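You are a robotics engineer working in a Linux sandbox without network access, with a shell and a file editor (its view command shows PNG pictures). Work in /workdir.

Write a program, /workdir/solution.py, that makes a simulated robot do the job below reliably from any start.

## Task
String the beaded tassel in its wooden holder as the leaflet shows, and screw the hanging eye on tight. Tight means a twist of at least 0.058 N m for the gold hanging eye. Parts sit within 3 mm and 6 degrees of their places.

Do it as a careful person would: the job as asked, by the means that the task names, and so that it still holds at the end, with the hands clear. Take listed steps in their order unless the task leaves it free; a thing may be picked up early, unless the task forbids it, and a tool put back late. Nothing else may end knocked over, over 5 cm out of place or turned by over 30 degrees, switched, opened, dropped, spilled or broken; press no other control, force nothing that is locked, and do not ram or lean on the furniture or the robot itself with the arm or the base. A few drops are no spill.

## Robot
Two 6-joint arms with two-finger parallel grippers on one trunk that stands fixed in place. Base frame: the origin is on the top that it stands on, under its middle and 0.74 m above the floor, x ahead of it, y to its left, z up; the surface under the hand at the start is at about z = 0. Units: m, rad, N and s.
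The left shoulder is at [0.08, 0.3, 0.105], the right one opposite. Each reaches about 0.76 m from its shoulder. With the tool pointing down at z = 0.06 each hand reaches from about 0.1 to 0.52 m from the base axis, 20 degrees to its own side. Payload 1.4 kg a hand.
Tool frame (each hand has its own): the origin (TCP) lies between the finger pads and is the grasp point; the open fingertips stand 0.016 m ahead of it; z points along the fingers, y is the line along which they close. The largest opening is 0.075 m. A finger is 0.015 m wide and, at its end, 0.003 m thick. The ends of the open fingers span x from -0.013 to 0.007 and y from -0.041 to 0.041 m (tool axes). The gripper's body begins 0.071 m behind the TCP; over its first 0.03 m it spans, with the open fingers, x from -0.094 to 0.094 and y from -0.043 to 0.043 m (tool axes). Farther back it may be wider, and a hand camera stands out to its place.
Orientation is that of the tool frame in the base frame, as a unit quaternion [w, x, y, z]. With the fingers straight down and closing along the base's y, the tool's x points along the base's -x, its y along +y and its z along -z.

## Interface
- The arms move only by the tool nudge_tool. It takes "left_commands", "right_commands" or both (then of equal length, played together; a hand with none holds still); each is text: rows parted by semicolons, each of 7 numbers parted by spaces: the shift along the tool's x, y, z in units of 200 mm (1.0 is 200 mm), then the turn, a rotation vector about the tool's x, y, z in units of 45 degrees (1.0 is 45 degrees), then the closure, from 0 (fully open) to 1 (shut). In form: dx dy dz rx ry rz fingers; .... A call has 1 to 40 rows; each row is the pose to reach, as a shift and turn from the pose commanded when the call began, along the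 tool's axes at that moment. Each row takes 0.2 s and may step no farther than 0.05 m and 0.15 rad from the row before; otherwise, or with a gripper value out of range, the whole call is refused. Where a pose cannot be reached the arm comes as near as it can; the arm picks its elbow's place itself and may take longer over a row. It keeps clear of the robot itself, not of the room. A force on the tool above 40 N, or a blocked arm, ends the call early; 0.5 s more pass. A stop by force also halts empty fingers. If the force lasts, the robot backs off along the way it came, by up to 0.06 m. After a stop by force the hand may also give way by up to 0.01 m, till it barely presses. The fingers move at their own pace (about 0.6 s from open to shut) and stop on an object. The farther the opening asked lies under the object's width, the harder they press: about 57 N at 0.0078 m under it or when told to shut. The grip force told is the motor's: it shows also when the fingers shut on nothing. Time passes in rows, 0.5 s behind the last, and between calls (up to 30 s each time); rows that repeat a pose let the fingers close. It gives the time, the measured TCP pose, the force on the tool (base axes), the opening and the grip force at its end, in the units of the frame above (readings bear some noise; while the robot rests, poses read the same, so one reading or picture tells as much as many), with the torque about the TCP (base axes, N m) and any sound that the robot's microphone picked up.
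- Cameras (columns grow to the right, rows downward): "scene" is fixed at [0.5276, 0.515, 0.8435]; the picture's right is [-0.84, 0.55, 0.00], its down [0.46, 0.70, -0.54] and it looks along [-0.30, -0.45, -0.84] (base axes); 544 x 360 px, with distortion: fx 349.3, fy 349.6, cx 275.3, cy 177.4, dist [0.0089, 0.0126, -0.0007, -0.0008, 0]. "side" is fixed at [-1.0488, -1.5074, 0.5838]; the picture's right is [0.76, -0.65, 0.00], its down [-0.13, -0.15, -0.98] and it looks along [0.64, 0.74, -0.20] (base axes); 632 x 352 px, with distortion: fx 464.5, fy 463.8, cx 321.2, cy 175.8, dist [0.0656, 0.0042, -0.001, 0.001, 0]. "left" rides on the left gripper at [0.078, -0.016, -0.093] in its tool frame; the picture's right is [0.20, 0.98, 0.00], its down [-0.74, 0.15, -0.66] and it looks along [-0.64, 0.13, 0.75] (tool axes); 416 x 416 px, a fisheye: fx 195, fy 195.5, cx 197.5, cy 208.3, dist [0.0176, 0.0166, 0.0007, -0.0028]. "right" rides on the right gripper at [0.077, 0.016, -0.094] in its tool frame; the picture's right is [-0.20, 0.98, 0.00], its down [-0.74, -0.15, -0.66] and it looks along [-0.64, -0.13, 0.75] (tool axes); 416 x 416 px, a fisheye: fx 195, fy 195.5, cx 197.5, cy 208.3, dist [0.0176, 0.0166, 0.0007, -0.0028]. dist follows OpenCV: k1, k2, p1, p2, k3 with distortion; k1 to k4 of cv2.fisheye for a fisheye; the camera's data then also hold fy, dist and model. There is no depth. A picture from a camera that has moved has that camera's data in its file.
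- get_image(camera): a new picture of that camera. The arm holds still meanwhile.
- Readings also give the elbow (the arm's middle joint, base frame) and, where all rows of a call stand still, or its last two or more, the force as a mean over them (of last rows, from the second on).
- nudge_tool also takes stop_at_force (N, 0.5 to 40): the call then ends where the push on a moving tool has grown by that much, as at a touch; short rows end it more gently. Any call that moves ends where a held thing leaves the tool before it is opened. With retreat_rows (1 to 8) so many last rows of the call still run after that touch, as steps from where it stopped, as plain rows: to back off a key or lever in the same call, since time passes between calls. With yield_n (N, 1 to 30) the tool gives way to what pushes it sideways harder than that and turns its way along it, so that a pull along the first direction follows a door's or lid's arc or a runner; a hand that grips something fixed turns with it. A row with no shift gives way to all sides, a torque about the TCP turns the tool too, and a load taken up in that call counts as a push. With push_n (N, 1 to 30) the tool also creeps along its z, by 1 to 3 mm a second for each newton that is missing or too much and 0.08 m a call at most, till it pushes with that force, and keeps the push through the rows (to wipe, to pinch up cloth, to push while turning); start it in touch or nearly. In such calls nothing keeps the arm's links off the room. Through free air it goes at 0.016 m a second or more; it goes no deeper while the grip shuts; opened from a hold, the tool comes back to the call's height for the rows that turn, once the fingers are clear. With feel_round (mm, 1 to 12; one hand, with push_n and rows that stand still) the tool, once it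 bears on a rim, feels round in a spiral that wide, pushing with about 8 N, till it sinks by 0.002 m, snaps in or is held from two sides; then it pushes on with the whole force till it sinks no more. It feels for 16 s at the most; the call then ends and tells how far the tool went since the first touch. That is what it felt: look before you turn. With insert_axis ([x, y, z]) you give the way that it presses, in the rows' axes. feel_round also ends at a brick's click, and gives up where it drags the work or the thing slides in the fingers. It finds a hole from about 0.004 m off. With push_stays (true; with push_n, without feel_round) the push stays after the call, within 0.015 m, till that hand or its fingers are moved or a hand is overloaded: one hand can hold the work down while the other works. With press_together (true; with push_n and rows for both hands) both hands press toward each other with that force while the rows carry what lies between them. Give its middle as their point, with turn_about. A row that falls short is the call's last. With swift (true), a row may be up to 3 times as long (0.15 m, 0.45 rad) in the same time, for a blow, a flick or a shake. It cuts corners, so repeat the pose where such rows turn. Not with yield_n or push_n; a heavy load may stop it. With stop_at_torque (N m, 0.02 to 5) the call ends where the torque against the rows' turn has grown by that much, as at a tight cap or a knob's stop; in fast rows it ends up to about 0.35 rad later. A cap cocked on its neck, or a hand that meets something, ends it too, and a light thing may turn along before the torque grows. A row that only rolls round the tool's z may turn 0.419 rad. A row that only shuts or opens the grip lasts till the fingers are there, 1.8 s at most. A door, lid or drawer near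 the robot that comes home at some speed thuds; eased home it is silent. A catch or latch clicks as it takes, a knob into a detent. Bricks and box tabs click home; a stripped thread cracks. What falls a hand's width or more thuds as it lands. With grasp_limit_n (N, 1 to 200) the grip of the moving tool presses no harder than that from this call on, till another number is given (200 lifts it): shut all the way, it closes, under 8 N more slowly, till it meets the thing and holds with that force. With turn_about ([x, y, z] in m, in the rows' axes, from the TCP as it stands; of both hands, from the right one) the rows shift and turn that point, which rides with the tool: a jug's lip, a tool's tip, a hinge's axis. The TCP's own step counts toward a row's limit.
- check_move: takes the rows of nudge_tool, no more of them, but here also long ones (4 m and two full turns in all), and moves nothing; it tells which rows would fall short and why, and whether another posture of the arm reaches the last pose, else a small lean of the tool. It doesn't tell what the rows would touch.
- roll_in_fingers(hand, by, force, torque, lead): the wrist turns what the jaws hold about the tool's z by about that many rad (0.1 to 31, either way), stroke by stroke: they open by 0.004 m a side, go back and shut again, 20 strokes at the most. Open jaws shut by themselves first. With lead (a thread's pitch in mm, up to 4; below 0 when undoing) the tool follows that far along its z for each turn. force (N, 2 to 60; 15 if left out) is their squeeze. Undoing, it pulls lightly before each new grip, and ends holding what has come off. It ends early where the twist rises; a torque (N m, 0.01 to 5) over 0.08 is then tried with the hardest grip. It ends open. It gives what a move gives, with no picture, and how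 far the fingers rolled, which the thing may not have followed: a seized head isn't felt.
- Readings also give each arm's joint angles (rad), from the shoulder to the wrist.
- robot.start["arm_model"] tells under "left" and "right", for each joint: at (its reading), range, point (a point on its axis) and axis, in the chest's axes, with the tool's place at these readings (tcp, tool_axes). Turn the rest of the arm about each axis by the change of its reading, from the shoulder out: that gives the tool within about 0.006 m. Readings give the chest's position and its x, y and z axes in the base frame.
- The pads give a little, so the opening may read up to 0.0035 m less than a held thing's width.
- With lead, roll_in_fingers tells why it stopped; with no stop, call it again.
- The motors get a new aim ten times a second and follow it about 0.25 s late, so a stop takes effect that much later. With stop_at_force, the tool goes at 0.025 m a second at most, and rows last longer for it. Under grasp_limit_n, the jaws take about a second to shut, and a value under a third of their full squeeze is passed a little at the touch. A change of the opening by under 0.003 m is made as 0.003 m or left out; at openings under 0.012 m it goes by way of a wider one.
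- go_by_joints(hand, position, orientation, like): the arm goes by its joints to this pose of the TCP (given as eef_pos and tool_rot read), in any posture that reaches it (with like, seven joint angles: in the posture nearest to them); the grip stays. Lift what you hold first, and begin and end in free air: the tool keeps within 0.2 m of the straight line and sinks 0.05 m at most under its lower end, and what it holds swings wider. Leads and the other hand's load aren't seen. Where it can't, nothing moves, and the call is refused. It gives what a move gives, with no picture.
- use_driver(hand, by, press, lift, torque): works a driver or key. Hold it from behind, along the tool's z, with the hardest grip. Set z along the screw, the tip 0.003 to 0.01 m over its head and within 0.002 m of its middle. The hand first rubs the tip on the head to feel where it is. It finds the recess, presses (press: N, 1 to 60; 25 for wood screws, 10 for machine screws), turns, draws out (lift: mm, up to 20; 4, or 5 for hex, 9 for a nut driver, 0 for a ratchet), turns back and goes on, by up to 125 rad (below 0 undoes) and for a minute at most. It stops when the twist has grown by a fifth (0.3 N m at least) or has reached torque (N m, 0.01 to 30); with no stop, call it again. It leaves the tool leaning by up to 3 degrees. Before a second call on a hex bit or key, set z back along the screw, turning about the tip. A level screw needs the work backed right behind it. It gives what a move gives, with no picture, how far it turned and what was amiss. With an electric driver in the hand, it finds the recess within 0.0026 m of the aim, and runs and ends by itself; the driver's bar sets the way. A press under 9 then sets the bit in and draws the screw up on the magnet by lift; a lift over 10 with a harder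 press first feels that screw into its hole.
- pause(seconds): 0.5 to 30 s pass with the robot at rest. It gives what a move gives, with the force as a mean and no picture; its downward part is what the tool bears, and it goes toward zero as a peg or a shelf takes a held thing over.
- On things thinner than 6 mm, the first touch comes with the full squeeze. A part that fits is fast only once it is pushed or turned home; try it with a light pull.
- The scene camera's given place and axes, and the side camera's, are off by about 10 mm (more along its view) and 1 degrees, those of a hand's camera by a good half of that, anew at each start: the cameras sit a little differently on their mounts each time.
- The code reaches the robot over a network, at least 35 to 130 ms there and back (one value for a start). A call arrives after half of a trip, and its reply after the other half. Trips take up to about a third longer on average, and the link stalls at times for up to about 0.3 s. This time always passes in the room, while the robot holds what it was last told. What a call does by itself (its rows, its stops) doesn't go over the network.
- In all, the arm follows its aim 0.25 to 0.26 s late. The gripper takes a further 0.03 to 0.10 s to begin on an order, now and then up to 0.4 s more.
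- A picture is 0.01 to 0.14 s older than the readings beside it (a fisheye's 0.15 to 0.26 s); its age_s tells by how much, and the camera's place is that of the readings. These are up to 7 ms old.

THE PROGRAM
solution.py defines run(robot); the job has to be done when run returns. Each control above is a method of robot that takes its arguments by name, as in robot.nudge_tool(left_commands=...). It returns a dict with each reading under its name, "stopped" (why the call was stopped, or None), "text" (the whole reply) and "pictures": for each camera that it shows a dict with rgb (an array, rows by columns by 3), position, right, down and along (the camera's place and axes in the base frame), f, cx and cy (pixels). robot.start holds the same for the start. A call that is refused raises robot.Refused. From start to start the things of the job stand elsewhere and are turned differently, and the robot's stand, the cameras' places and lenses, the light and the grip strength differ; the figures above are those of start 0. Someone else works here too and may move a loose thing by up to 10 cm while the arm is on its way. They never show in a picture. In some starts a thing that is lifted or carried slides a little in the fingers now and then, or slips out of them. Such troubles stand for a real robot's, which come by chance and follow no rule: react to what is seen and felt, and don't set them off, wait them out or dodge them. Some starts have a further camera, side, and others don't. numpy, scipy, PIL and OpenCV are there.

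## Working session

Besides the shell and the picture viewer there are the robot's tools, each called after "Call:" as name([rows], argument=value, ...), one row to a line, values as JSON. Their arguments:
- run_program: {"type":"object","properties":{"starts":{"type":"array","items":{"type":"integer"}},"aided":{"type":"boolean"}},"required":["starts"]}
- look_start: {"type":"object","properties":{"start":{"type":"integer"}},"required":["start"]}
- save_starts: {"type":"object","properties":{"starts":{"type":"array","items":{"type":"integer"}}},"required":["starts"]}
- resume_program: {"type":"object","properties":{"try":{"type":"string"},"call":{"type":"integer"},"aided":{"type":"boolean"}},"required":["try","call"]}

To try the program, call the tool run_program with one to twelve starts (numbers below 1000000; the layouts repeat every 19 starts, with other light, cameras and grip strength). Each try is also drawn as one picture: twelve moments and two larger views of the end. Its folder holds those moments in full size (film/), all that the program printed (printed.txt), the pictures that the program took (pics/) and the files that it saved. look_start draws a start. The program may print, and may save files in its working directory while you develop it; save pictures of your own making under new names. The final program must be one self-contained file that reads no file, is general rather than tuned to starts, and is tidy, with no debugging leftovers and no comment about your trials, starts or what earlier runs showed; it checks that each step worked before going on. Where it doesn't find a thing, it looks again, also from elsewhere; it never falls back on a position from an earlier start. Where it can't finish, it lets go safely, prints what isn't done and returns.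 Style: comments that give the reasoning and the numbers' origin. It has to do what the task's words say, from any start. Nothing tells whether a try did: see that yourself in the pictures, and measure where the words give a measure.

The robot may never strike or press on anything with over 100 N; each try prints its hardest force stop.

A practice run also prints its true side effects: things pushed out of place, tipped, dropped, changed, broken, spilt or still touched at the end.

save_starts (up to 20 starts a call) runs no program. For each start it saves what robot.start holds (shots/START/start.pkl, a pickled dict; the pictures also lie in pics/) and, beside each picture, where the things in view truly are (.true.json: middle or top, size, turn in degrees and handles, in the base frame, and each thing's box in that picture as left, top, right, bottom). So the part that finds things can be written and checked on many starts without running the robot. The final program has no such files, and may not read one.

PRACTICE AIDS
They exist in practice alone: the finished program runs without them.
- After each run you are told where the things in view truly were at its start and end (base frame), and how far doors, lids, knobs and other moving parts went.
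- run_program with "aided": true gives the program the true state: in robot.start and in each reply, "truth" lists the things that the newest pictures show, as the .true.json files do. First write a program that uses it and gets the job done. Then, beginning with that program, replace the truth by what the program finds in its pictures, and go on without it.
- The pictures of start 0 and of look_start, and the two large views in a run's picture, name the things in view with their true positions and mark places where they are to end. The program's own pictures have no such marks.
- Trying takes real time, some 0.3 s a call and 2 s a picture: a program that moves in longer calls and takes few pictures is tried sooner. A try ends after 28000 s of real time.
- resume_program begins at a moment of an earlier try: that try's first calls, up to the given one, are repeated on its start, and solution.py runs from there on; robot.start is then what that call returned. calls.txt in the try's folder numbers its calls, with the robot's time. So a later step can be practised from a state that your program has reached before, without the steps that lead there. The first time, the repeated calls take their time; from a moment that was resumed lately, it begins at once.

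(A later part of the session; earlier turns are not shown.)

```bash
cd /workdir/dev; cat p1_geom.py p2_view.py p3_things.py
```

```text
import collections
import contextlib
import functools
import itertools
import math
from dataclasses import dataclass, field, replace

import cv2
import numpy as np
from scipy.sparse.csgraph import dijkstra
from scipy.spatial import ConvexHull
from scipy.spatial.transform import Rotation

X, Y, UP = np.eye(3)
MM = 0.001
DEG = math.pi / 180


# ---------------------------------------------------------------- geometry

def unit(v):
    v = np.asarray(v, float)
    return v / np.maximum(np.linalg.norm(v, axis=-1, keepdims=True), 1e-12)


def length(v):
    return np.linalg.norm(v, axis=-1)


def turn(vector):
    """Rotation matrices of rotation vectors."""
    vector = np.asarray(vector, float)
    return Rotation.from_rotvec(vector.reshape(-1, 3)).as_matrix().reshape(vector.shape + (3,))


def about(axis, angle):
    return turn(np.multiply.outer(angle, axis))


def turn_vector(matrix):
    return Rotation.from_matrix(matrix).as_rotvec()


def turn_onto(a, b):
    """The shortest rotation that takes direction a to direction b."""
    axis = np.cross(a, b)
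    return turn(unit(axis) * math.atan2(length(axis), np.dot(a, b)))


def apply(matrix, vector):
    return np.einsum("...ij,...j->...i", matrix, vector)


def wrap(angle):
    return (angle + math.pi) % (2 * math.pi) - math.pi


def bearing(v):
    return np.arctan2(v[..., 1], v[..., 0])


def level(heading):
    return np.stack([np.cos(heading), np.sin(heading), np.zeros_like(heading)], -1)


def tool_axes(heading, lean):
    """Fingers down, then leaned to point toward the heading. The jaws close level and the camera is behind."""
    return about(UP, heading) @ about(-Y, lean) @ np.diag([-1.0, 1.0, -1.0])


class Kinematics:
    """One arm in closed form: a base turn, three pitch joints in one plane, a side swing and a roll."""
    JOINTS = [0, 1, 3, 4, 5, 6]  # the third of the seven readings belongs to no joint

    def __init__(self, model, chest):
        at, point, axis = (np.array(model[key]) for key in ("at", "point", "axis"))
        point = point + chest
        wrist = point[6] + axis[6] * ((point[5] - point[6]) @ axis[6])
        self.tcp, self.axes = np.array(model["tcp"]) + chest, np.array(model["tool_axes"]).T
        self.range = np.array(model["range"])[self.JOINTS]
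        self.side = np.sign(axis[0][2])
        self.base = np.array([*point[0][:2], point[1][2]])
        self.offset = length(point[1] - self.base)
        self.upper, self.fore = length(point[3] - point[1]), length(point[4] - point[3])
        self.crank = at[1] + at[3] - math.acos((point[4] - point[3])[2] / self.fore)
        self.link = length(wrist - point[4])
        self.hand = (self.tcp - wrist) @ self.axes

    def chain(self, q):
        """Shoulder, elbow, forearm's end, wrist and TCP, and the tool's axes."""
        yaw, pitch = self.side * q[..., 0], q[..., 1] + q[..., 2] + q[..., 3]
        out = level(yaw)
        points = [self.base + self.offset * out]
        for size, angle in ((self.upper, q[..., 1]), (self.fore, q[..., 1] + q[..., 2] - self.crank),
                            (self.link, pitch)):
            points.append(points[-1] + size * (np.sin(angle)[..., None] * out + np.cos(angle)[..., None] * UP))
        axes = (about(UP, yaw) @ about(Y, pitch) @ about(X, self.side * (q[..., 4] - math.pi / 2))
                @ about(UP, self.side * q[..., 5]))
        return np.stack(points + [points[-1] + axes @ self.hand], -2), axes

    def forward(self, q):
        points, axes = self.chain(q)
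        return points[..., -1, :], axes

    def inverse(self, tcp, axes):
        """Joint angles with the elbow up; the elbow's is NaN where the arm is too short."""
        wrist = tcp - axes @ self.hand - self.base
        yaw = bearing(wrist)
        local = about(-UP, yaw) @ axes
        x, z = local[..., 0], local[..., 2]
        pitch = np.arctan2(z[..., 0], z[..., 2]) % (2 * math.pi)
        out = length(wrist[..., :2]) - self.offset - self.link * np.sin(pitch)
        up = wrist[..., 2] - self.link * np.cos(pitch)
        cos = (out ** 2 + up ** 2 - self.upper ** 2 - self.fore ** 2) / (2 * self.upper * self.fore)
        bend = np.arccos(np.clip(cos, -1, 1))
        lift = np.arctan2(out, up) - np.arctan2(self.fore * np.sin(bend), self.upper + self.fore * np.cos(bend))
        elbow = np.where(abs(cos) <= 1, bend + self.crank, np.nan)
        unrolled = np.stack([np.cos(pitch), 0 * pitch, -np.sin(pitch)], -1)
        roll = np.arctan2((np.cross(unrolled, x) * z).sum(-1), (unrolled * x).sum(-1))
        swing = math.pi / 2 - self.side * np.arcsin(np.clip(z[..., 1], -1, 1))
        return np.stack([self.side * yaw, lift, elbow, pitch - lift - elbow, swing, self.side * roll], -1)

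    def slack(self, q):
        """The least room (rad) to a joint's limit, or to an elbow within 0.35 rad of straight."""
        room = np.minimum(q - self.range[:, 0], self.range[:, 1] - q).min(-1)
        return np.nan_to_num(np.minimum(room, q[..., 2] - self.crank - 0.35), nan=-1.0)

    def jacobian(self, q, point):
        """Shift and turn, per radian of each joint, of a point given in the tool's axes."""
        tcp, axes = self.forward(q[..., None, :] + 1e-5 * np.eye(7, 6))
        spot = tcp + axes @ point
        spin = (axes[..., :6, :, :] - axes[..., 6:, :, :]) @ np.swapaxes(axes[..., 6:, :, :], -1, -2)
        rows = np.concatenate([spot[..., :6, :] - spot[..., 6:, :], spin[..., [2, 0, 1], [1, 2, 0]]], -1)
        return np.swapaxes(rows, -1, -2) / 1e-5


# ---------------------------------------------------------------- pictures

# Weights on red, green and blue, each taken relative to the table's. Those of the four hues add up to zero,
# so shadows, paper and the grey fingers vanish in them.
TINTS = {"gold": (0.5, 0.5, -1), "red": (1, -0.5, -0.5), "green": (-1, 1, 0), "wood": (1, 0, -1),
         "white": (1 / 3, 1 / 3, 1 / 3), "black": (-1 / 3, -1 / 3, -1 / 3)}
LENS_CIRCLE = 222  # px from the middle of a fisheye picture; it is black farther out


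class Piece:
    """A convex piece of a thing: the hull of some points. An edge between two `cut` points is no real edge."""

    def __init__(self, points, tint=None, cut=None):
        self.points, self.tint = np.asarray(points, float), tint
        self.cut = np.zeros(len(self.points), bool) if cut is None else np.asarray(cut)

    def faces(self):
        return np.unique(ConvexHull(self.points).equations.round(6), axis=0)

    def raised(self, height):
        return Piece(self.points + height * UP, self.tint, self.cut)

    def spun(self, angle):
        return Piece(self.points @ about(UP, angle).T, self.tint, self.cut)

    def bounds(self):
        """The faces, and planes that touch the edges and corners from 26 directions."""
        normals = unit([way for way in itertools.product((-1, 0, 1), repeat=3) if any(way)])
        return np.vstack([self.faces, np.column_stack([normals, -(normals @ self.points.T).max(1)])])

    def distance(self, points):
        """The distance from the piece, or a little less; below zero inside."""
        return (points @ self.bounds[:, :3].T + self.bounds[:, 3]).max(-1)

    def blocks(self, eye, points, margin):
        """Whether the lines of sight to the points pass within the margin of the piece."""
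        start = self.faces[:, :3] @ eye + self.faces[:, 3] - margin
        rate = (points - eye) @ self.faces[:, :3].T
        cross = -start / np.where(abs(rate) < 1e-12, 1e-12, rate)
        return np.where(rate < 0, cross, 0).max(-1) < np.minimum(np.where(rate < 0, 1, cross).min(-1), 1)


def revolve(profile, tint=None, count=48):
    """A turned piece from its (radius, height) pairs in mm."""
    ring = level(np.arange(count) * 2 * math.pi / count)
    return Piece(np.concatenate([(radius * ring + height * UP) * MM for radius, height in profile]), tint)


def block(*layers, tint=None):
    """A piece through rectangles (z, x from, x to, y from, y to) in mm."""
    return Piece([[x * MM, y * MM, z * MM] for z, *span in layers for x in span[:2] for y in span[2:]], tint)


@dataclass
class Pose:
    at: np.ndarray
    axes: np.ndarray = field(default_factory=lambda: np.eye(3))

    def __call__(self, points):
        return np.asarray(points) @ self.axes.T + self.at

    def __matmul__(self, other):
        return Pose(self(other.at), self.axes @ other.axes)

    def local(self, points):
        return (points - self.at) @ self.axes

    def inverse(self):
        return Pose(-self.at @ self.axes, self.axes.T)

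    def shifted(self, shift):
        return Pose(self.at + shift, self.axes)

    @property
    def lying(self):
        return bool(abs(self.axes[..., 2, 2]).max() < 0.5)


@dataclass
class Fit:
    pose: Pose
    support: float  # the share of the visible outline that lies on an edge in the picture
    seen: float  # the share of the outline that is not hidden
    spread: np.ndarray  # covariance of the shift and the turn

    def spread_at(self, point):
        rates = np.hstack([np.eye(3), np.cross(np.eye(3), self.pose.axes @ point).T])
        return rates @ self.spread @ rates.T


class View:
    """A picture with its camera. Colours are relative to the table's, which cancels light and colour cast."""

    def __init__(self, picture):
        axes = np.array([picture["right"], picture["down"], picture["along"]]).T
        self.camera = Pose(np.array(picture["position"], float), Rotation.from_matrix(axes).as_matrix())
        self.focal = np.array([picture["f"], picture.get("fy", picture["f"])])
        self.middle = np.array([picture["cx"], picture["cy"]])
        self.fisheye = picture.get("model") == "fisheye"
        self.terms = np.array(picture.get("dist", (0, 0)))[:4 if self.fisheye else 2]
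        self.blockers = []  # (pose, pieces) of the hands
        rgb = picture["rgb"].astype(np.float32)
        self.size = np.array(rgb.shape[1::-1])
        self.image = rgb / self.table_colour(rgb)

    def table_colour(self, rgb):
        # The middle of the table is in front of the leaflet and short of the next bench at every stand.
        pixels = np.mgrid[0:self.size[0]:4, 0:self.size[1] // (2 if self.fisheye else 1):4].reshape(2, -1).T
        spots, colours = self.on_level(pixels, 0.0), rgb[pixels[:, 1], pixels[:, 0]]
        lit = self.inside(pixels) & (colours.min(1) > 45)
        table = lit & (abs(spots[:, 0] - 0.22) < 0.22) & (abs(spots[:, 1]) < 0.42)
        return np.median(colours[table if table.sum() > 100 else lit], axis=0)

    def stretch(self, radius):
        return 1 + sum(term * radius ** (2 * k + 2) for k, term in enumerate(self.terms))

    def project(self, points):
        local = self.camera.local(points)
        side = np.maximum(length(local[..., :2]), 1e-12)
        angle = np.minimum(np.arctan2(side, local[..., 2]), 1.5)
        radius = angle if self.fisheye else np.tan(angle)
        return local[..., :2] * (radius * self.stretch(radius) / side)[..., None] * self.focal + self.middle

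    def rays(self, pixels):
        flat = (pixels - self.middle) / self.focal
        radius = length(flat)
        for _ in range(5):
            radius = length(flat) / self.stretch(radius)
        angle = (radius if self.fisheye else np.arctan(radius))[..., None]
        return np.concatenate([unit(flat) * np.sin(angle), np.cos(angle)], -1) @ self.camera.axes.T

    def on_level(self, pixels, height):
        rays = self.rays(pixels)
        return self.camera.at + rays * ((height - self.camera.at[2]) / np.minimum(rays[..., 2:], -1e-3))

    def inside(self, pixels):
        framed = ((pixels > 2) & (pixels < self.size - 3)).all(-1)
        return framed & (length(pixels - self.middle) < LENS_CIRCLE) if self.fisheye else framed

    def visible(self, points, margin=1.0 * MM):
        clear = self.inside(self.project(points))
        for pose, pieces in self.blockers:
            for piece in pieces:
                clear &= ~piece.blocks(pose.local(self.camera.at), pose.local(points), margin)
        return clear

    def sample(self, plane, pixels):
        grid = np.float32(pixels).reshape(len(pixels), -1, 2)
        values = cv2.remap(plane, grid, None, cv2.INTER_CUBIC, borderMode=cv2.BORDER_REPLICATE)
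        return values.reshape(pixels.shape[:-1] + plane.shape[2:])

    def outline(self, shape, pose):
        """Points on a thing's outline (in its own frame), their outward normals in the picture and their tints."""
        sight = unit(pose(np.mean([piece.points.mean(0) for piece in shape], 0)) - self.camera.at)
        frame = turn_onto(UP, sight)

        def flatten(points):
            local = (pose(points) - self.camera.at) @ frame
            return local[:, :2] / np.maximum(local[:, 2:], 1e-3) * self.focal[0]

        flats = [flatten(piece.points) for piece in shape]
        hulls = [cv2.convexHull(np.float32(flat), returnPoints=False).ravel() for flat in flats]
        points, along, tints = [], [], []
        for piece, flat, hull in zip(shape, flats, hulls):
            ring = np.append(hull, hull[0])
            run = np.append(0, np.cumsum(length(np.diff(flat[ring], axis=0))))
            count = int(np.clip(run[-1] / 2, 24, 140))  # a point every second pixel
            steps = (np.arange(count) + 0.5) * run[-1] / count
            k = np.searchsorted(run, steps) - 1
            edge = piece.points[ring[k + 1]] - piece.points[ring[k]]
            spots = piece.points[ring[k]] + edge * ((steps - run[k]) / (run[k + 1] - run[k]))[:, None]
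            keep = ~(piece.cut[ring[k]] & piece.cut[ring[k + 1]]) & (piece.tint is not None)
            for other, other_flat, other_hull in zip(shape, flats, hulls):
                if other is not piece:
                    corners = other_flat[other_hull]
                    inward = unit(np.roll(corners, -1, 0) - corners)[:, ::-1] * (-1, 1)
                    keep &= ((flatten(spots)[:, None] - corners) * inward).sum(-1).min(1) < -1
            points.append(spots[keep])
            along.append(unit(edge[keep]))
            tints += [piece.tint] * keep.sum()
        points = np.concatenate(points)
        step = unit(self.project(pose(points + 1e-4 * np.concatenate(along))) - self.project(pose(points)))
        return points, step[:, ::-1] * (1, -1), np.array(tints)

    @staticmethod
    def fall(change, tints):
        """How much of each outline point's tint there is in a change of colour."""
        fall = (change * np.array([TINTS[tint] for tint in tints])).sum(-1)
        # In shade, or before paper, a white bead is the darker one.
        return np.where(tints == "white", np.hypot(fall, 2 * change @ TINTS["wood"]), fall)

    def edges(self, pixels, normals, tints, reach):
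        """How far along each normal the steepest fall of the tint lies (px), and whether it is a real edge."""
        steps = np.arange(-reach - 1, reach + 1.01, 0.5)
        lines = pixels + steps[:, None, None] * normals
        profile = sum(self.sample(self.image, lines + k * normals[:, ::-1] * (0.8, -0.8)) for k in (-1, 0, 1)) / 3
        fall = self.fall(profile[:-4] - profile[4:], tints)
        top = fall[1:-1].argmax(0) + 1
        before, peak, after = (fall[top + k, np.arange(len(top))] for k in (-1, 0, 1))
        real = (peak > before) & (peak > after) & (peak > 0.03)
        for tint in set(tints):
            real[tints == tint] &= peak[tints == tint] > 0.3 * np.percentile((peak * real)[tints == tint], 75)
        return steps[top + 2] + 0.25 * (before - after) / np.where(real, before - 2 * peak + after, -1), real

    def search(self, shape, guess, spread):
        """The shift across the line of sight, of up to 2.5 spreads, that puts most of the outline on edges."""
        points, normals, tints = self.outline(shape, guess)
        clear = np.flatnonzero(self.visible(guess(points)))
        if len(clear) < 6:
            return np.zeros(3)
        clear = clear[::len(clear) // 150 + 1]
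        spots, normals = guess(points[clear]), normals[clear]
        sight = spots.mean(0) - self.camera.at
        steps = np.arange(-2.5 * spread, 2.5 * spread, max(1.5 * length(sight) / self.focal[0], spread / 12))
        shifts = np.stack(np.meshgrid(steps, steps, [0.0]), -1).reshape(-1, 3) @ turn_onto(UP, unit(sight)).T
        pixels = self.project(spots + shifts[:, None])
        change = self.sample(self.image, pixels - 1.5 * normals) - self.sample(self.image, pixels + 1.5 * normals)
        score = np.tanh(self.fall(change, tints[clear]) / 0.3).mean(1)
        return shifts[(score * (1 - 0.03 * (length(shifts) / spread) ** 2)).argmax()]

    def fit(self, shape, guess, shift, tilt, reaches=None):
        """Lay a thing's outline on the picture's edges. shift and tilt: how far the guess may be off, per axis.
        reaches: how far (px) each round looks for edges; without them a search comes first."""
        # A seventh unknown lets blur widen or narrow the whole outline by a fifth of a pixel or so.
        prior = np.diag(np.concatenate([np.ones(3) * shift, np.ones(3) * tilt, [0.2]]) ** -2.0)
        total = np.zeros(7)
        if reaches is None:
            total[:3], reaches = self.search(shape, guess, np.max(shift)), (5, 4, 3, 2, 2)
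        pose = guess.shifted(total[:3])
        for reach in reaches:
            points, normals, tints = self.outline(shape, pose)
            clear = self.visible(pose(points))
            if clear.sum() < 6:
                return Fit(guess, 0.0, 0.0, np.linalg.inv(prior)[:6, :6])
            spots, normals, tints = pose(points[clear]), normals[clear], tints[clear]
            pixels = self.project(spots)
            offset, firm = self.edges(pixels, normals, tints, reach)
            slide = np.stack([((self.project(spots + 1e-5 * e) - pixels) * normals).sum(1) / 1e-5
                              for e in np.eye(3)], -1)
            rates = np.column_stack([slide, np.cross(spots - pose.at, slide), np.ones(len(spots))])
            offset -= total[6]
            step = np.zeros(7)
            for scale in (reach, reach / 2, 0.8, 0.5, 0.5):
                # Neighbouring points share their noise, so each counts as good to half a pixel only.
                weight = firm / (1 + ((offset - rates @ step) / scale) ** 2) / 0.5 ** 2
                knowledge = rates.T * weight @ rates + prior
                step = np.linalg.solve(knowledge, rates.T * weight @ offset - prior @ total)
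            total += step
            pose = Pose(guess.at + total[:3], turn(total[3:6]) @ guess.axes)
        support = (firm * (abs(offset - rates @ step) < 0.8)).mean()
        return Fit(pose, support, clear.mean(), np.linalg.inv(knowledge)[:6, :6])


# ---------------------------------------------------------------- the parts

@dataclass(eq=False)
class Kind:
    """A sort of part. Its z is the tassel's axis. Its origin is `height` above its foot, `radius` from its side."""
    name: str
    tint: str
    radius: float
    height: float
    shape: list
    balls: list  # (x, y, z, radius) in mm: what the arms keep away from

    def rise(self, lying):
        return self.radius if lying else self.height


def bead(name, tint, diameter, height, foot, top, belly=0.0, power=2.7):
    """A barrel whose ends have `foot` and `top` times its diameter, widest at `belly` (-1 to 1) of its height."""
    along = np.sin(np.linspace(-1, 1, 13) * math.pi / 2)
    taper = np.where(along < belly, (1 - foot) * abs((along - belly) / (1 + belly)) ** power,
                     (1 - top) * abs((along - belly) / (1 - belly)) ** power)
    shape = [revolve(zip(diameter / 2 * (1 - taper), height / 2 * along), tint)]
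    return Kind(name, tint, diameter / 2 * MM, height / 2 * MM, shape, [(0, 0, 0, diameter / 2)])


def hoop(radius, wire, middle):
    """An upright ring in the x-z plane."""
    tube = revolve([(radius + wire * math.cos(a), wire * math.sin(a)) for a in np.arange(8) * math.pi / 4], count=32)
    return Piece(tube.points[:, [0, 2, 1]] + middle, "gold")


CAP = bead("gold bell cap", "gold", 38.8, 16, 0.86, 0.79, belly=-0.4)
MOULD = bead("red cord mould", "red", 36.5, 24, 0.68, 0.68)
SPACER = bead("gold spacer ring", "gold", 23.3, 9, 0.88, 0.88, power=8)
GREEN = bead("green bead", "green", 28.2, 21, 0.71, 0.71)
WHITE = bead("white bead", "white", 23.2, 18, 0.75, 0.75)
BLACK = bead("black bead", "black", 19.4, 15, 0.77, 0.77)
BEADS = [CAP, MOULD, SPACER, GREEN, SPACER, WHITE, BLACK]  # the leaflet's steps 3 to 9
EITHER_WAY = BEADS[1:]  # these are the same at both ends

EYE_RING = 14.2 * MM * UP  # the middle of the ring, from that of the knurled barrel
EYE = Kind("gold hanging eye", "gold", 9.3 * MM, 6.2 * MM,
           [revolve([(8.7, -6.2), (9.3, -5.6), (9.3, 4.7), (8.6, 6.2)], "gold"), hoop(8.4, 1.7, EYE_RING)],
           [(0, 0, 0, 11), (0, 0, 14, 10)])
SKIRT_TOP, ROD_TIP = 38 * MM, 158 * MM  # above the skirt's origin


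def rod(start):
    """The skirt's rod from this height up; what it comes out of hides its lower end."""
    piece = revolve([(2, start / MM), (2, 156), (1.4, 157.4), (0.3, 158)], "gold", count=16)
    piece.cut[:16] = True
    return piece


def hidden_rod(piece):
    """The two sides of the stretch of rod that would show if this piece were not on it."""
    low, high = piece.points[:, 2].min() / MM + 1, piece.points[:, 2].max() / MM - 1
    stretch = revolve([(2, low), (2, high), (2.02, (low + high) / 2)], "gold", count=16)
    stretch.cut[:32] = True
    return stretch


SKIRT = Kind("red tassel skirt", "red", 18 * MM, 40 * MM,
             [revolve([(16.6, -40), (17.6, -38), (17.5, -15), (16.6, 2), (14.8, 9), (12.2, 13)], "red"),
              revolve([(12.2, 13), (12.2, 24)]),
              revolve([(12.2, 24), (15, 28), (17.2, 33), (15.7, 38)], "red"), rod(SKIRT_TOP)],
             [(0, 0, z, 20) for z in (-25, 0, 25)] + [(0, 0, z, 5) for z in range(48, 160, 10)])
PLATE, SEAT, RIM = 7.5 * MM, 8 * MM, 40 * MM  # the holder's plate, and the floor and rim of its cup, above the table
HOLDER = Kind("wooden holder", "wood", 27 * MM, 15 * MM,
              [block((-15, -34.5, 34.5, -50, 50), (-7.5, -34.5, 34.5, -50, 50), tint="wood"),
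               revolve([(27, -7.5), (27, 24), (26, 25)], "wood")],
              [(0, 0, 8, 32)])
KINDS = [HOLDER, SKIRT, CAP, MOULD, SPACER, GREEN, WHITE, BLACK, EYE]
```

```bash
cd /workdir/dev; cat p4_hand.py
```

```text
# ---------------------------------------------------------------- the hands

OPEN = 0.075
# Per joint, in rad: how far the command has to lead to overcome friction, and the play in the gear.
FRICTION = np.array([8.5, 9.0, 21.0, 17.5, 17.0, 17.5]) * 1e-3
FRICTION_PER_LOAD = np.array([0, 1.5, 0, 0, 0, 0]) * 1e-3  # per N m: only the shoulder's load varies much
DROOP = np.array([0, -3.5, -3.5, 0, 0, 0]) * 1e-3
BACKLASH = np.array([0.11, 0.05, 0.0, 0.06, 0.13, 0.18]) * DEG
JERK = np.array([2, 3, 5, 3, 2.5, 3]) * 1e-3  # by how much a joint misses a small step
FEW_JOINTS = np.array([moved for moved in itertools.product((0, 1), repeat=6) if 0 < sum(moved) < 4])
LINK_MASS = np.array([1.24, 0.85, 0.46, 0.9])  # kg: upper arm, forearm, wrist link, gripper
# An arm's flaws: six joint offsets, the give of the three pitch joints per N m, the camera's shift and turn on
# the gripper, and the shift and tilt of the arm's foot on the table.
USUAL_FLAWS = np.concatenate([np.zeros(6), np.full(3, 0.14 * DEG), np.zeros(11)])
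FLAW_SPREAD = np.concatenate([np.array([0.7, 1.2, 1.2, 2, 2, 2.5]) * DEG, np.full(3, 0.05 * DEG), np.full(3, 6 * MM),
                              np.full(3, 0.6 * DEG), np.full(3, 5 * MM), np.full(2, 1.2 * DEG)])


class Setback(Exception):
    """A step failed. It may work at another try."""


class Dropped(Setback):
    """The load has left the fingers."""


def fingertips(gap):
    """The last 16 mm of the fingers: wedges, straight on the camera's side. Their outline calibrates the camera."""
    half, pieces = gap / 2 / MM, []
    for side in (1, -1):
        pieces.append(block((16, -4.8, 6, side * half, side * (half + 2.7)),
                            (0, -19.1, 6.3, side * half, side * (half + 5.4)), tint="black"))
        pieces[-1].cut[4:] = True
    return pieces


@functools.lru_cache(maxsize=None)
def gripper(gap_mm):
    """Fingers, rail and motor in the tool's axes."""
    pieces = fingertips(gap_mm * MM)
    for side in (1, -1):
        inner, ribs = side * gap_mm / 2, [side * (gap_mm / 2 + thick) for thick in (5.4, 6.5, 22, 23.5)]
        pieces.append(block((0, -19.1, 6.3, inner, ribs[0]), (-14, -31, 6.5, inner, ribs[1])))
        pieces.append(block((-14, -31, 6.5, inner, ribs[1]), (-47, -62, 7, inner, ribs[2]),
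                            (-70, -94, 7.5, inner, ribs[3])))
    motor = revolve([(31, -170), (31, -90)], count=12).points - 44 * MM * X
    return pieces + [block((-63, -94, 8, -43, 43), (-90, -94, 8, -43, 43)), Piece(motor)]


class Hand:
    """An arm with its gripper and camera. `links` are the joints' true angles, `q` those that the motors read."""

    def __init__(self, robot, name):
        self.robot, self.name = robot, name
        self.arm = Kinematics(robot.start["arm_model"][name], np.array(robot.start["chest position"]))
        self.flaws = USUAL_FLAWS.copy()
        self.play = np.zeros(6)
        self.extra_lead = np.zeros((3, 6))  # what friction lately took beyond the table, by way of motion
        self.q = self.other = self.mount = self.load = None
        self.read(robot.start)
        self.aim, self.closure = self.reading, 0.0

    def read(self, reply):
        w, *xyz = reply[self.name + "_tool_rot"]
        self.reading = Pose(np.array(reply[self.name + "_eef_pos"]), Rotation.from_quat([*xyz, w]).as_matrix())
        q = self.arm.inverse(self.reading.at, self.reading.axes)  # finer than the joint readings
        if self.q is not None:
            self.play = np.clip(self.play + q - self.q, -BACKLASH, BACKLASH)
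        self.q, self.gap = q, reply[self.name + "_finger_gap"]
        self.force, self.torque = (np.array(reply[f"{self.name}_{key}"]) for key in ("force", "torque"))

    def weight(self, q):
        """Gravity's torque on each joint."""
        points = self.arm.chain(q)[0]
        out = (points * level(self.arm.side * q[..., :1])).sum(-1)
        middles = (out[..., :-1] + out[..., 1:]) / 2
        torque = np.zeros(q.shape)
        for k in range(3):
            torque[..., k + 1] = 9.81 * ((middles[..., k:] - out[..., k:k + 1]) @ LINK_MASS[k:])
        return torque

    def bend(self, q, flaws):
        return flaws[:6] + self.weight(q) * np.concatenate([[0], flaws[6:9], [0, 0]])

    def camera(self, flaws):
        """The camera's pose in the tool's axes."""
        return Pose(self.mount.at + flaws[9:12], turn(flaws[12:15]) @ self.mount.axes)

    def foot(self, flaws):
        """The move that takes the arm from where it is said to stand to where it stands."""
        tilt = turn([*flaws[18:], 0])
        return Pose(self.arm.base + flaws[15:18] - tilt @ self.arm.base, tilt)

    def place(self, links, flaws=None):
        """The tool's true pose, or poses, at these angles."""
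        return self.foot(self.flaws if flaws is None else flaws) @ Pose(*self.arm.forward(links))

    @property
    def links(self):
        return self.q - self.play + self.bend(self.q, self.flaws)

    @property
    def tool(self):
        return self.place(self.links)

    def balls(self, links):
        """The arm, the camera and its stalk, and what is held, as balls: their centres and their radii."""
        (points, axes), foot = self.arm.chain(links), self.foot(self.flaws)
        riding = [(85, 17 * self.arm.side, -102, 17), (55, 12 * self.arm.side, -105, 9), (25, 0, -112, 9)]
        riding = np.array(riding, float) * MM
        if self.load:
            held = np.array(self.load.kind.balls) * MM
            riding = np.vstack([riding, np.column_stack([self.load.pose(held[:, :3]), held[:, 3]])])
        share = np.linspace(0, 1, 6)[1:, None]
        arm = [points[..., k:k + 1, :] * (1 - share) + points[..., k + 1:k + 2, :] * share for k in (1, 0)]
        # The motor of the wrist's side swing stands out 0.1 m, square to the link that carries it.
        link, pivot = unit(points[..., 3:4, :] - points[..., 2:3, :]), np.cross(UP, points[..., :1, :] - self.arm.base)
        wrist = points[..., 3:4, :] + np.array([[0], [40], [76]]) * MM * unit(np.cross(link, pivot)) - 5 * MM * link
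        centres = [points[..., -1:, :] + riding[:, :3] @ np.swapaxes(axes, -1, -2), wrist] + arm
        return foot(np.concatenate(centres, -2)), np.concatenate([riding[:, 3], np.full(13, 42 * MM)])

    def solve(self, pose):
        local = self.foot(self.flaws).inverse() @ pose
        return self.arm.inverse(local.at, local.axes)

    def slack(self, links):
        return self.arm.slack(links - self.flaws[:6])

    def lead(self, q, way):
        """How far beyond q the command has to lie for joints that move this way (-1, 0 or 1) to end at q."""
        friction = FRICTION + FRICTION_PER_LOAD * abs(self.weight(q))
        return DROOP + way * friction + self.extra_lead[way, np.arange(6)]

    def rows(self, poses):
        steps = [self.aim.inverse() @ pose for pose in poses]
        numbers = [(*step.at / 0.2, *turn_vector(step.axes) / (45 * DEG), self.closure) for step in steps]
        return {self.name + "_commands": "; ".join(" ".join(f"{value:.6f}" for value in row) for row in numbers)}

    def send(self, poses, closure=None, **options):
        """Command the poses, with rows put in between where a step is too long."""
        self.closure = self.closure if closure is None else closure
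        rows, last = [], self.aim
        for pose in poses:
            shift, spin = pose.at - last.at, turn_vector(pose.axes @ last.axes.T)
            count = int(max(length(shift) / 0.048, length(spin) / 0.145)) + 1
            rows += [Pose(last.at + shift * k / count, turn(spin * k / count) @ last.axes)
                     for k in range(1, count + 1)]
            last = pose
        for first in range(0, len(rows), 40):
            try:
                reply = self.robot.nudge_tool(**self.rows(rows[first:first + 40]), **options)
            except self.robot.Refused as refusal:
                raise Setback(f"the {self.name} arm refused a move: {refusal}") from refusal
            self.aim = rows[first:first + 40][-1]
            self.read(reply)
            self.other.read(reply)
            # Friction and a load leave the tool up to 30 mm from its command; beyond that the move was cut short.
            stopped = reply["stopped"] or length(self.reading.at - self.aim.at) > 45 * MM and "it fell short"
            if stopped or any("out of reach" in key for key in reply):
                self.rest()
                self.other.rest()
            if self.load and (self.gap < 0.5 * self.load.width or "left the tool" in str(stopped)):
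                kind, self.load = self.load.kind, None
                raise Dropped(f"the {kind.name} slipped out of the {self.name} hand")
            if stopped:
                raise Setback(f"the {self.name} arm stopped: {stopped}")

    def rest(self):
        """Command the pose where the hand stands. Rows count from the last command, and a stop or a row out of reach
        changes that for both hands, so this is how to know it again."""
        *xyz, w = Rotation.from_matrix(self.reading.axes).as_quat()
        self.aim = self.reading
        with contextlib.suppress(self.robot.Refused):  # close to the other arm it declines even this
            self.read(self.robot.go_by_joints(hand=self.name, position=list(self.aim.at), orientation=[w, *xyz],
                                              like=list(np.insert(self.q, 2, 0.0))))

    def drive(self, path, closure=None, free=True):
        """Go through true joint angles, a row each. Each joint is led by its friction the way that it moves.
        Where the hand moves `free` of any touch, what it misses its goal by tells more about that friction."""
        if np.isnan(path).any():
            raise Setback(f"the {self.name} arm is too short for that")
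        last, q, way, poses = self.links, self.q, np.zeros(6, int), []
        for links in path:
            moves = abs(links - last) > 1e-3
            way = np.where(moves, np.sign(links - last), way).astype(int)
            last = np.where(moves, links, last)
            q = np.where(moves, last - self.bend(last - self.flaws[:6], self.flaws) + BACKLASH * way, q)
            poses.append(Pose(*self.arm.forward(q + self.lead(q, way))))
        self.send(poses + poses[-1:], closure)
        if free and abs(q - self.q).max() < 0.02:  # beyond that something was in the way
            self.extra_lead[way, np.arange(6)] += np.clip(q - self.q, -0.008, 0.008) * abs(way) * 0.5
            self.extra_lead = np.clip(self.extra_lead, -0.012, 0.012)

    def sweep(self, corners, closure=None):
        """Go briskly through the corners, straight in joint space, easing in and out."""
        path = []
        for start, goal in zip([self.links] + corners[:-1], corners):
            points = self.arm.chain(np.linspace(start, goal, 8))[0][:, -1]
            count = int(max(length(np.diff(points, axis=0)).sum() / 0.028, length(goal - start) / 0.09)) + 2
            path += [start + (goal - start) * (1 - math.cos(math.pi * k / count)) / 2 for k in range(1, count + 1)]
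        self.drive(path, closure)

    def move(self, goal, step=0.012, free=True):
        """Go straight to a pose. Returns by how much the hand is short of it."""
        start = self.tool
        shift, spin = goal.at - start.at, turn_vector(goal.axes @ start.axes.T)
        count = int(max(length(shift), length(spin) * 0.15) / step) + 1
        share = np.arange(1, count + 1)[:, None] / count
        self.drive(self.solve(Pose(start.at + share * shift, turn(share * spin) @ start.axes)), free=free)
        return goal.at - self.tool.at

    def shift(self, way, step=0.012, free=True):
        return self.move(self.tool.shifted(way), step, free)

    def back_off(self, distance, rise):
        """Draw the open fingers back from round the tassel."""
        ahead = unit(np.cross(self.tool.axes[:, 1], UP))
        self.shift(rise * UP - distance * ahead * np.sign(ahead @ self.tool.axes[:, 2]))

    def home_in(self, point, target, within=0.4 * MM, height=0.15):
        """Bring a point of the tool to the target's place, and keep the tool near the target's axes. `height` is
        how much z counts. Each joint that moves adds its jerk, so as few as will do are moved."""
        weights = np.array([1, 1, height, 0.02, 0.02, 0.004])
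        for _ in range(4):
            miss = np.append(target.at - self.tool(point), turn_vector(target.axes @ self.tool.axes.T)) * weights
            if length(miss[:3]) < within:
                break
            rates = weights[:, None] * self.arm.jacobian(self.links, point) * FEW_JOINTS[:, None]
            steps = np.linalg.pinv(rates) @ miss
            cost = 3 * length(apply(rates, steps) - miss) + length((rates * JERK).reshape(len(rates), -1))
            self.drive([self.links + steps[cost.argmin()]])

    def objection(self, path):
        """Why the robot would not follow this path, as where it comes too near to itself; empty if it would."""
        path = np.asarray(path)[np.unique(np.linspace(0, len(path) - 1, 24).astype(int))]
        poses = [Pose(*self.arm.forward(links - self.bend(links, self.flaws))) for links in path]
        try:
            reply = self.robot.check_move(**self.rows(poses))
        except self.robot.Refused as refusal:
            return f"refused: {refusal}"
        return reply["text"] if self.name + " hand would fall short" in reply else ""

    def accepts(self, links):
        """Whether the robot would take this posture by any way."""
        return "no clear posture" not in self.objection(np.linspace(self.links, links, 12))

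    def grip(self, gap, force=None):
        """Open the fingers to the gap, or shut them with the force."""
        options = {} if force is None else {"grasp_limit_n": force}
        self.load = self.load if force else None
        self.send([self.aim] * 3, float(np.clip(1 - gap / OPEN, 0, 1)), **options)

    def look(self):
        """A picture, with the camera where the calibration puts it and the hands marked as hiding things."""
        view = View(self.robot.get_image(camera=self.name)["pictures"][self.name])
        if self.mount is None:
            self.mount = self.reading.inverse() @ view.camera
        view.hand, view.q, view.play = self, self.q, self.play
        view.camera = self.tool @ self.camera(self.flaws)
        view.blockers = [(hand.tool, gripper(round(hand.gap / MM))) for hand in (self, self.other)]
        return view
```

```bash
cd /workdir/dev; cat p5_scene.py p6_plan.py
```

```text
# ---------------------------------------------------------------- what stands where

TIP_POINTS = np.array([[0, 39, 16], [0, -39, 16]]) * MM  # of the open fingers
UPRIGHT = Pose(0 * UP)
LYING = Pose(0 * UP, np.array([[0.0, 0, 1], [1, 0, 0], [0, 1, 0]]))  # a part's axis along the base's x


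def table_axes(heading, lying):
    return about(UP, heading) @ (LYING if lying else UPRIGHT).axes


@dataclass(eq=False)
class Sighting:
    view: View
    kind: Kind
    pose: Pose  # in the camera's axes, so that it gains from every later calibration
    worth: float
    floor: float = 0.0  # the height of what the part rests on

    def on_table(self):
        """The pose where the line of sight meets the part's height: better than its apparent size tells."""
        pose, eye = self.view.camera @ self.pose, self.view.camera.at
        at = eye + (pose.at - eye) * (self.floor + self.kind.rise(pose.lying) - eye[2]) / (pose.at[2] - eye[2])
        return Pose(at, table_axes(bearing(pose.axes[:, 2 if pose.lying else 0]), pose.lying))


@dataclass(eq=False)
class Thing:
    kind: Kind
    pose: Pose
    certain: bool = True  # whether it is known to stand or to lie as its pose says
    gone: bool = False  # taken or moved: its old place still serves the calibration
    sightings: list = field(default_factory=list)

    @property
    def worth(self):
        return sum(sighting.worth for sighting in self.sightings)


def colour_masks(view):
    image = cv2.GaussianBlur(view.image, (0, 0), 0.7)
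    light = image.mean(-1)
    warm, yellow = ((image[..., k] - image[..., k + 1]) / (3 * light + 0.15) for k in (0, 1))
    grey = (abs(warm) < 0.06) & (abs(yellow) < 0.06)
    # Each bound lies about halfway between that colour's values and the nearest other's.
    return {"gold": (yellow > 0.09) & (warm > 0) & (warm < 0.75 * yellow), "red": warm > 0.25,
            "green": (warm < -0.08) & (yellow > 0.06), "white": grey & (light > 1.25), "black": grey & (light < 0.5),
            "wood": (yellow > 0.05) & (warm > 0.8 * yellow) & (warm < 0.25), "table": grey & (abs(light - 0.9) < 0.4)}


def on_bench(at):
    return -0.05 < at[0] < 0.62 and -0.45 < at[1] < 0.62


def guesses(view, kind, centre, rest):
    """Poses from which to fit a part that rests so, with its blob at this pixel."""
    lying = rest.lying
    at = view.on_level(centre, kind.rise(lying))
    if not on_bench(at) or length(at - view.camera.at) > 0.6:
        return []
    step = 22.5 if kind is SKIRT else 45
    yaws = np.arange(0, 360 if lying else 180 if kind in (HOLDER, EYE) else 1, step) * DEG
    offset = 0.35 * EYE_RING if kind is EYE else 0 * UP  # from the origin to the middle of the blob
    return [Pose(at - axes @ offset, axes) for axes in about(UP, yaws) @ rest.axes]


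def recognise(view, masks, kind, rests, centre, area=None):
    """Try one kind of part on a blob of its colour, or without an area where the part is expected."""
    best = None
    for guess in itertools.chain(*(guesses(view, kind, centre, rest) for rest in rests)):
        body = guess(np.concatenate([piece.points for piece in kind.shape if piece.tint == kind.tint]))
        full = cv2.contourArea(cv2.convexHull(np.float32(view.project(body))))
        if area and not (0.2 if kind is WHITE else 0.35) < area / max(full, 1) < 1.6:  # white is grey in its shade
            continue
        reach, distance = float(np.clip(round(0.25 * math.sqrt(full)), 3, 12)), length(guess.at - view.camera.at)
        tilt = np.array([3, 3, 20] if guess.lying else [1.5, 1.5, 20] if kind in (HOLDER, EYE) else [1.5] * 3) * DEG
        fit = view.fit(kind.shape, guess, 0.08 * distance, tilt, (reach, (reach + 2) // 2, 2, 2))
        # By its apparent size it has to be about as far off as the table is.
        score = fit.support - 1.5 * abs(math.log(length(fit.pose.at - view.camera.at) / distance))
        if kind is EYE:  # its outline is much the same either way round, but the ring has a hole
            barrel, hole = view.sample(view.image, view.project(fit.pose([0 * UP, 1.1 * EYE_RING]))) @ TINTS["gold"]
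            score *= hole < barrel
        if fit.seen > 0.6 and score > 0.55 and (best is None or score > best[0]):
            best = score, fit, full
    if best is None:
        return None
    score, fit, full = best
    # A real part has the table round it, or the holder; its likeness on the leaflet has paper.
    ground = masks["table"] if kind in (HOLDER, SKIRT) else masks["table"] | masks["wood"]
    points, normals, tints = view.outline(kind.shape, fit.pose)
    points, normals = fit.pose(points[tints == kind.tint]), normals[tints == kind.tint]
    around = (view.project(points) + 3.5 * normals)[view.visible(points, 4 * MM)]
    if len(around) < 6 or view.sample(np.float32(ground), around).mean() < 0.4:
        return None
    worth = (score - 0.5) * 2 * fit.seen * min(1, math.sqrt(full) / 25)
    return Sighting(view, kind, view.camera.inverse() @ fit.pose, worth)


def detect(view, kinds):
    """The parts on the table in a picture. `kinds` tells of each the ways in which it may rest."""
    masks, found = colour_masks(view), []
    for tint in sorted({kind.tint for kind in kinds}):
        _, _, stats, centres = cv2.connectedComponentsWithStats(np.uint8(masks[tint]))
        for area, centre in zip(stats[1:, cv2.CC_STAT_AREA], centres[1:]):
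            if area > 20 and view.visible(view.on_level(centre[None], 10 * MM))[0]:
                tries = [recognise(view, masks, kind, kinds[kind], centre, area) for kind in kinds if kind.tint == tint]
                found += sorted(filter(None, tries), key=lambda sighting: sighting.worth)[-1:]
    return found


class Scene:
    """The map of the table. The same sightings calibrate the arms, whose readings are some degrees off."""

    def __init__(self, hands):
        self.hands, self.views, self.things, self.tips = hands, [], [], {}
        self.kinds = {kind: [LYING if kind is EYE else UPRIGHT] for kind in KINDS}  # those still on the table
        self.holder = self.leaflet = None

    def find_fingertips(self, view):
        hand = view.hand
        tool, view.blockers = view.camera @ hand.camera(hand.flaws).inverse(), view.blockers[1:]
        fit = view.fit(fingertips(hand.gap), tool, 6 * MM, 0.6 * DEG, (14, 8, 4, 2, 2))
        view.blockers.insert(0, (fit.pose, gripper(round(hand.gap / MM))))
        if fit.support > 0.7:
            self.tips.setdefault(hand, []).append(view.camera.local(fit.pose(TIP_POINTS)))

    def tumbled(self, kind):
        """From now on a part of this kind may turn up on its side as well as on its foot."""
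        self.kinds[kind] = [UPRIGHT, LYING]
        if kind is EYE:  # its ring stops it from rolling only at 65 degrees
            self.kinds[kind] += [LYING @ Pose(0 * UP, about(UP, roll * DEG)) for roll in (-45, 45)]

    def note(self, view, gate=12 * MM, expected=None):
        """Enter what a picture shows, and return those things."""
        self.views.append(view)
        kinds = dict(self.kinds)
        if expected and expected.certain:
            kinds[expected.kind] = [rest for rest in kinds[expected.kind] if rest.lying == expected.pose.lying]
        things = [self.enter(sighting, gate) for sighting in detect(view, kinds)
                  if not self.leaflet or self.leaflet.distance(sighting.on_table().at) > 0]
        if expected and expected not in things:  # in the gripper's shadow its colour may not stand out
            kind = expected.kind
            sighting = recognise(view, colour_masks(view), kind, kinds[kind], view.project(expected.pose.at))
            things += [self.enter(sighting, gate)] if sighting else []
        return things

    def enter(self, sighting, gate):
        tumbled = len(self.kinds[sighting.kind]) > 1
        if tumbled:  # it may have landed on the holder's plate
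            spot = replace(sighting, floor=PLATE).on_table().at * (1, 1, 0) + PLATE / 2 * UP
            sighting.floor = PLATE * (HOLDER.shape[0].distance(self.holder.pose.local(spot)) < 0)
        pose = sighting.on_table()
        gate += 0.02 * length(sighting.pose.at)
        same = [thing for thing in self.standing(sighting.kind) if length(thing.pose.at - pose.at) < gate]
        if not same:
            same = [Thing(sighting.kind, pose, not tumbled)]
            self.things.append(same[0])
        same[0].sightings.append(sighting)
        return same[0]

    def regroup(self, gate):
        sightings = [sighting for thing in self.things for sighting in thing.sightings]
        self.things = []
        for sighting in sorted(sightings, key=lambda sighting: -sighting.worth):
            self.enter(sighting, gate)

    def standing(self, kind):
        """What may be parts of this kind, the surest first."""
        return sorted((thing for thing in self.things if thing.kind is kind and not thing.gone),
                      key=lambda thing: -thing.worth)

    def cameras(self, hand, views, flaws):
        q, play = np.array([view.q for view in views]), np.array([view.play for view in views])
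        tool, mount = hand.place(q - play + hand.bend(q, flaws), flaws), hand.camera(flaws)
        return tool.at + tool.axes @ mount.at, tool.axes @ mount.axes

    def calibrate(self, rounds=2):
        """Adjust both arms' flaws and the things' places till all lines of sight agree."""
        things = [thing for thing in self.things if len(thing.sightings) > 1]
        each = len(USUAL_FLAWS)
        count = 2 * each + 2 * len(things)
        for _ in range(rounds):
            knowledge, pull = np.eye(count), np.zeros(count)  # in units of FLAW_SPREAD, and of m for the places
            for number, hand in enumerate(self.hands):
                own = slice(each * number, each * (number + 1))
                pull[own] = (USUAL_FLAWS - hand.flaws) / FLAW_SPREAD
                rates, misses = self.misses(hand, things, own, count)
                weight = np.repeat(1 / (1 + (misses ** 2).sum(1) / 6), 3)
                knowledge += rates.T * weight @ rates
                pull -= rates.T * weight @ misses.ravel()
            step = np.linalg.solve(knowledge, pull)
            for hand, change in zip(self.hands, step[:2 * each].reshape(2, -1)):
                hand.flaws = hand.flaws + change * FLAW_SPREAD
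            for thing, change in zip(things, step[2 * each:].reshape(-1, 2)):
                thing.pose = thing.pose.shifted([*change, 0])
        for hand in self.hands:
            views = [view for view in self.views if view.hand is hand]
            for view, at, axes in zip(views, *self.cameras(hand, views, hand.flaws)) if views else ():
                view.camera = Pose(at, axes)

    def misses(self, hand, things, own, count):
        """By how many standard deviations one hand's sightings miss their things, and the derivatives of that."""
        pairs = [(k, sighting) for k, thing in enumerate(things) for sighting in thing.sightings
                 if sighting.view.hand is hand]
        tips = np.median(self.tips.get(hand) or [hand.mount.local(TIP_POINTS)], axis=0)
        which = np.array([k for k, _ in pairs], int)
        places = np.array([thing.pose.at for thing in things]).reshape(-1, 3)[which]
        seen = np.array([sighting.pose.at for _, sighting in pairs]).reshape(-1, 3)
        distance, sight = length(seen)[:, None], unit(seen)
        across = np.hypot(0.5 * MM, 0.002 * distance)  # the gears' play, and 0.4 px

        def miss(flaws, shift):
            fingers = (hand.camera(flaws).local(TIP_POINTS) - tips) / (0.3 * MM)
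            if not pairs:
                return fingers
            at, axes = self.cameras(hand, [sighting.view for _, sighting in pairs], flaws)
            local = apply(np.swapaxes(axes, 1, 2), places + shift - at)
            size = np.log(length(local)[:, None] / distance) / 0.08  # the apparent size tells little
            return np.vstack([(unit(local) - sight) * distance / across + sight * size, fingers])

        base = miss(hand.flaws, 0)
        rates = np.zeros(base.shape + (count,))
        rates[..., own] = np.stack([miss(hand.flaws + 1e-3 * step, 0) - base for step in np.diag(FLAW_SPREAD)], -1) / 1e-3
        for axis, step in enumerate((X, Y)):
            rates[np.arange(len(pairs)), :, count - 2 * (len(things) - which) + axis] = (miss(hand.flaws, 1e-5 * step) - base)[:-2] / 1e-5
        return rates.reshape(-1, count), base

    def find_leaflet(self):
        """Find the 0.42 m long foot of the bright card on a plan of the table, and put a wedge there."""
        cell = 5 * MM
        plan = np.stack(np.meshgrid(np.arange(0.2, 0.9, cell), np.arange(-0.7, 0.8, cell), [0.0], indexing="ij"), -1)
        spots = plan.reshape(-1, 3)
        total, count = np.zeros(len(spots)), np.full(len(spots), 0.5)
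        for view in self.views:
            clear = view.visible(spots)
            light = view.sample(view.image.min(-1), view.project(plan[:, :, 0])).ravel()
            total += clear * np.clip(light - 1, 0, 0.4)
            count += clear
        bright = np.float32(total / count).reshape(plan.shape[:2])
        best = -1.0, None
        for yaw in np.arange(-40, 41, 2) * DEG:
            behind, along, _ = np.moveaxis(np.insert(np.mgrid[-50:51, -50:51].transpose(1, 2, 0), 2, 0, -1) * cell
                                           @ about(UP, yaw), -1, 0)
            near = (abs(behind) < 0.02) & (abs(along) < 0.21)
            match = cv2.filter2D(bright, -1, np.float32(near * np.sign(behind)) / near.sum())
            if match.max() > best[0]:
                best = match.max(), Pose(spots[match.argmax()], about(UP, yaw))
        self.leaflet = Piece(best[1](block((0, 0, 190, -215, 215), (265, 70, 190, -215, 215)).points))


# ---------------------------------------------------------------- getting about

# The scene camera's mast stands between the arms.
MAST = [(0, 0, 20, 52), (0, 0, 70, 45)] + [(-0.15 * z, 0, z, 25) for z in range(110, 600, 35)]
# The gripper as balls, for the other arm to keep away from.
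GRIPPER_BALLS = ([(0, y, 6, 13) for y in (-36, -18, 0, 18, 36)]
                 + [(x, y, z, radius) for y in (-36, -12, 12, 36)
                    for x, z, radius in ((-12, -16, 20), (-10, -44, 20), (-42, -46, 20))]
                 + [(x, y, -76, 19) for x in (-81, -56, -31, -6) for y in (-30, 0, 30)]
                 + [(-44, 0, z, 34) for z in (-105, -130, -155)])
ROOM = 20 * MM  # kept free round the arms on their way: they cut corners, and the map is good to some mm only
JOINT_COST = np.array([1, 1, 1, 0.6, 0.4, 0.2])


def placed(balls, pose):
    balls = np.array(balls, float) * MM
    return np.column_stack([pose(balls[:, :3]), balls[:, 3]])


class Planner:
    def __init__(self, scene):
        self.scene = scene
        self.built = np.zeros((0, 4))  # the tassel as far as it stands
        self.random = np.random.default_rng(0)

    def add(self, balls, pose):
        self.built = np.vstack([self.built, placed(balls, pose)])

    def obstacles(self, hand, without, other):
        balls = [placed(thing.kind.balls, thing.pose) for thing in self.scene.things
                 if not thing.gone and thing.worth > 0.6 and thing not in without]
        balls += [placed(MAST, Pose(np.zeros(3)))] + ([] if self in without else [self.built])
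        balls.append(placed([(0, 0, z, 55) for z in (-75, -25)], Pose(hand.other.arm.base)))
        if other is not None:
            balls += [np.column_stack(hand.other.balls(other)), placed(GRIPPER_BALLS, hand.other.place(other))]
        return np.vstack(balls)

    def clearance(self, hand, links, gap, without=(), other=None, floor=True):
        """The room round the hand and its arm in each posture; below zero where a joint cannot go there.
        The other arm counts if its posture is given."""
        room = np.full(len(links), -1.0)
        slack = hand.slack(links) - 0.045  # friction makes the command lead by up to 0.04 rad
        fine = slack > -0.2
        if not fine.any():
            return room
        tool, (centres, radii) = hand.place(links[fine]), hand.balls(links[fine])
        balls, pieces = self.obstacles(hand, without, other), gripper(round(gap / MM))
        local = (balls[:, :3] - tool.at[:, None]) @ tool.axes
        corners = tool.at[:, None] + np.vstack([piece.points for piece in pieces]) @ np.swapaxes(tool.axes, 1, 2)
        rooms = [piece.distance(local) - balls[:, 3] for piece in pieces]
        rooms.append((length(centres[:, :, None] - balls[:, :3]) - balls[:, 3]).min(-1) - radii)
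        rooms.append(corners[:, 0 if floor else 16:, 2])  # without the floor, the fingertips may touch the table
        rooms.append((centres[..., 2] - radii)[:, :3 if not floor else None])
        # The robot itself keeps its camera some 0.1 m from the axis of the arm's foot.
        foot = centres[:, :1] - hand.arm.base
        rooms.append(np.hypot(length(foot[..., :2]), np.maximum(foot[..., 2], 0)) - 75 * MM)
        fixtures = [(UPRIGHT, self.scene.leaflet)] * (self.scene.leaflet is not None)
        if self.scene.holder not in (None, *without):  # its plate is set lower, as the fingertips may come close to it
            fixtures.append((self.scene.holder.pose.shifted(-4 * MM * UP), HOLDER.shape[0]))
        for pose, piece in fixtures:
            rooms += [piece.distance(pose.local(corners)), piece.distance(pose.local(centres)) - radii]
        rooms.append(np.where(slack < 0, 0.1 * slack, np.inf)[fine, None])  # graded, so that the way out shows
        room[fine] = np.concatenate(rooms, axis=1).min(1)
        return room

    def route(self, hand, goal):
        """Corners of a short free way in joint space. Random postures serve as waypoints; only ways tried are checked."""
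        ends = np.array([hand.links, goal])
        at_ends = np.maximum(self.clearance(hand, ends, hand.gap, other=hand.other.links), -0.03)

        def free(links):
            # Near its ends the way needs no more room than they have.
            away = length((links[:, None] - ends) * JOINT_COST)
            needed = np.minimum(ROOM, (at_ends - 1.5 * MM + 0.04 * away).min(1))
            return (self.clearance(hand, links, hand.gap, other=hand.other.links) > needed) | (away.min(1) < 0.02)

        def between(a, b):
            return np.linspace(a, b, int(length((b - a) * JOINT_COST) / 0.03) + 2)

        if not hand.accepts(goal):
            return None
        for count, spread in ((0, 0), (300, 0.25), (500, 0.45)):
            drawn = (ends[0] + np.clip(self.random.uniform(-0.3, 1.3, (count, 1)), 0, 1) * (ends[1] - ends[0])
                     + self.random.normal(0, spread, (count, 6)) * self.random.uniform(0.3, 1.3, (count, 1)))
            nodes = np.vstack([ends, drawn[free(drawn)][:120]]) if count else ends
            cost = length((nodes[:, None] - nodes) * JOINT_COST) + 0.15  # a corner costs time, too
            checked, objections = set(), 0
            for _ in range(400):
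                distance, before = dijkstra(cost, indices=1, return_predecessors=True)
                if np.isinf(distance[0]) or objections > 10:
                    break
                way = [0]
                while way[-1] != 1:
                    way.append(before[way[-1]])
                legs = list(zip(way, way[1:]))
                blocked = next((leg for leg in legs if leg not in checked
                                and not free(between(*nodes[list(leg)])).all()), None)
                checked.update(legs[:legs.index(blocked)] if blocked else legs)
                if not blocked:
                    if not hand.objection(np.vstack([between(*nodes[list(leg)]) for leg in legs])):
                        return list(nodes[way[1:]])
                    objections += 1
                    blocked = max(legs, key=lambda leg: cost[leg])
                cost[blocked] = cost[blocked[::-1]] = np.inf
        return None

    def travel(self, hand, goals, cost=(0,), tries=5):
        """Go to the cheapest of these postures that can be got to, and return its number; None if there is none."""
        for k in np.argsort(cost)[:tries]:
            corners = self.route(hand, goals[k]) if np.isfinite(cost[k]) else None
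            say('   no route', hand.name, k, cost[k]) if corners is None and np.isfinite(cost[k]) else None  #D
            if corners:
                try:
                    hand.sweep(corners)
                    return k
                except Dropped:
                    raise
                except Setback as setback:
                    print(setback)
        return None
```

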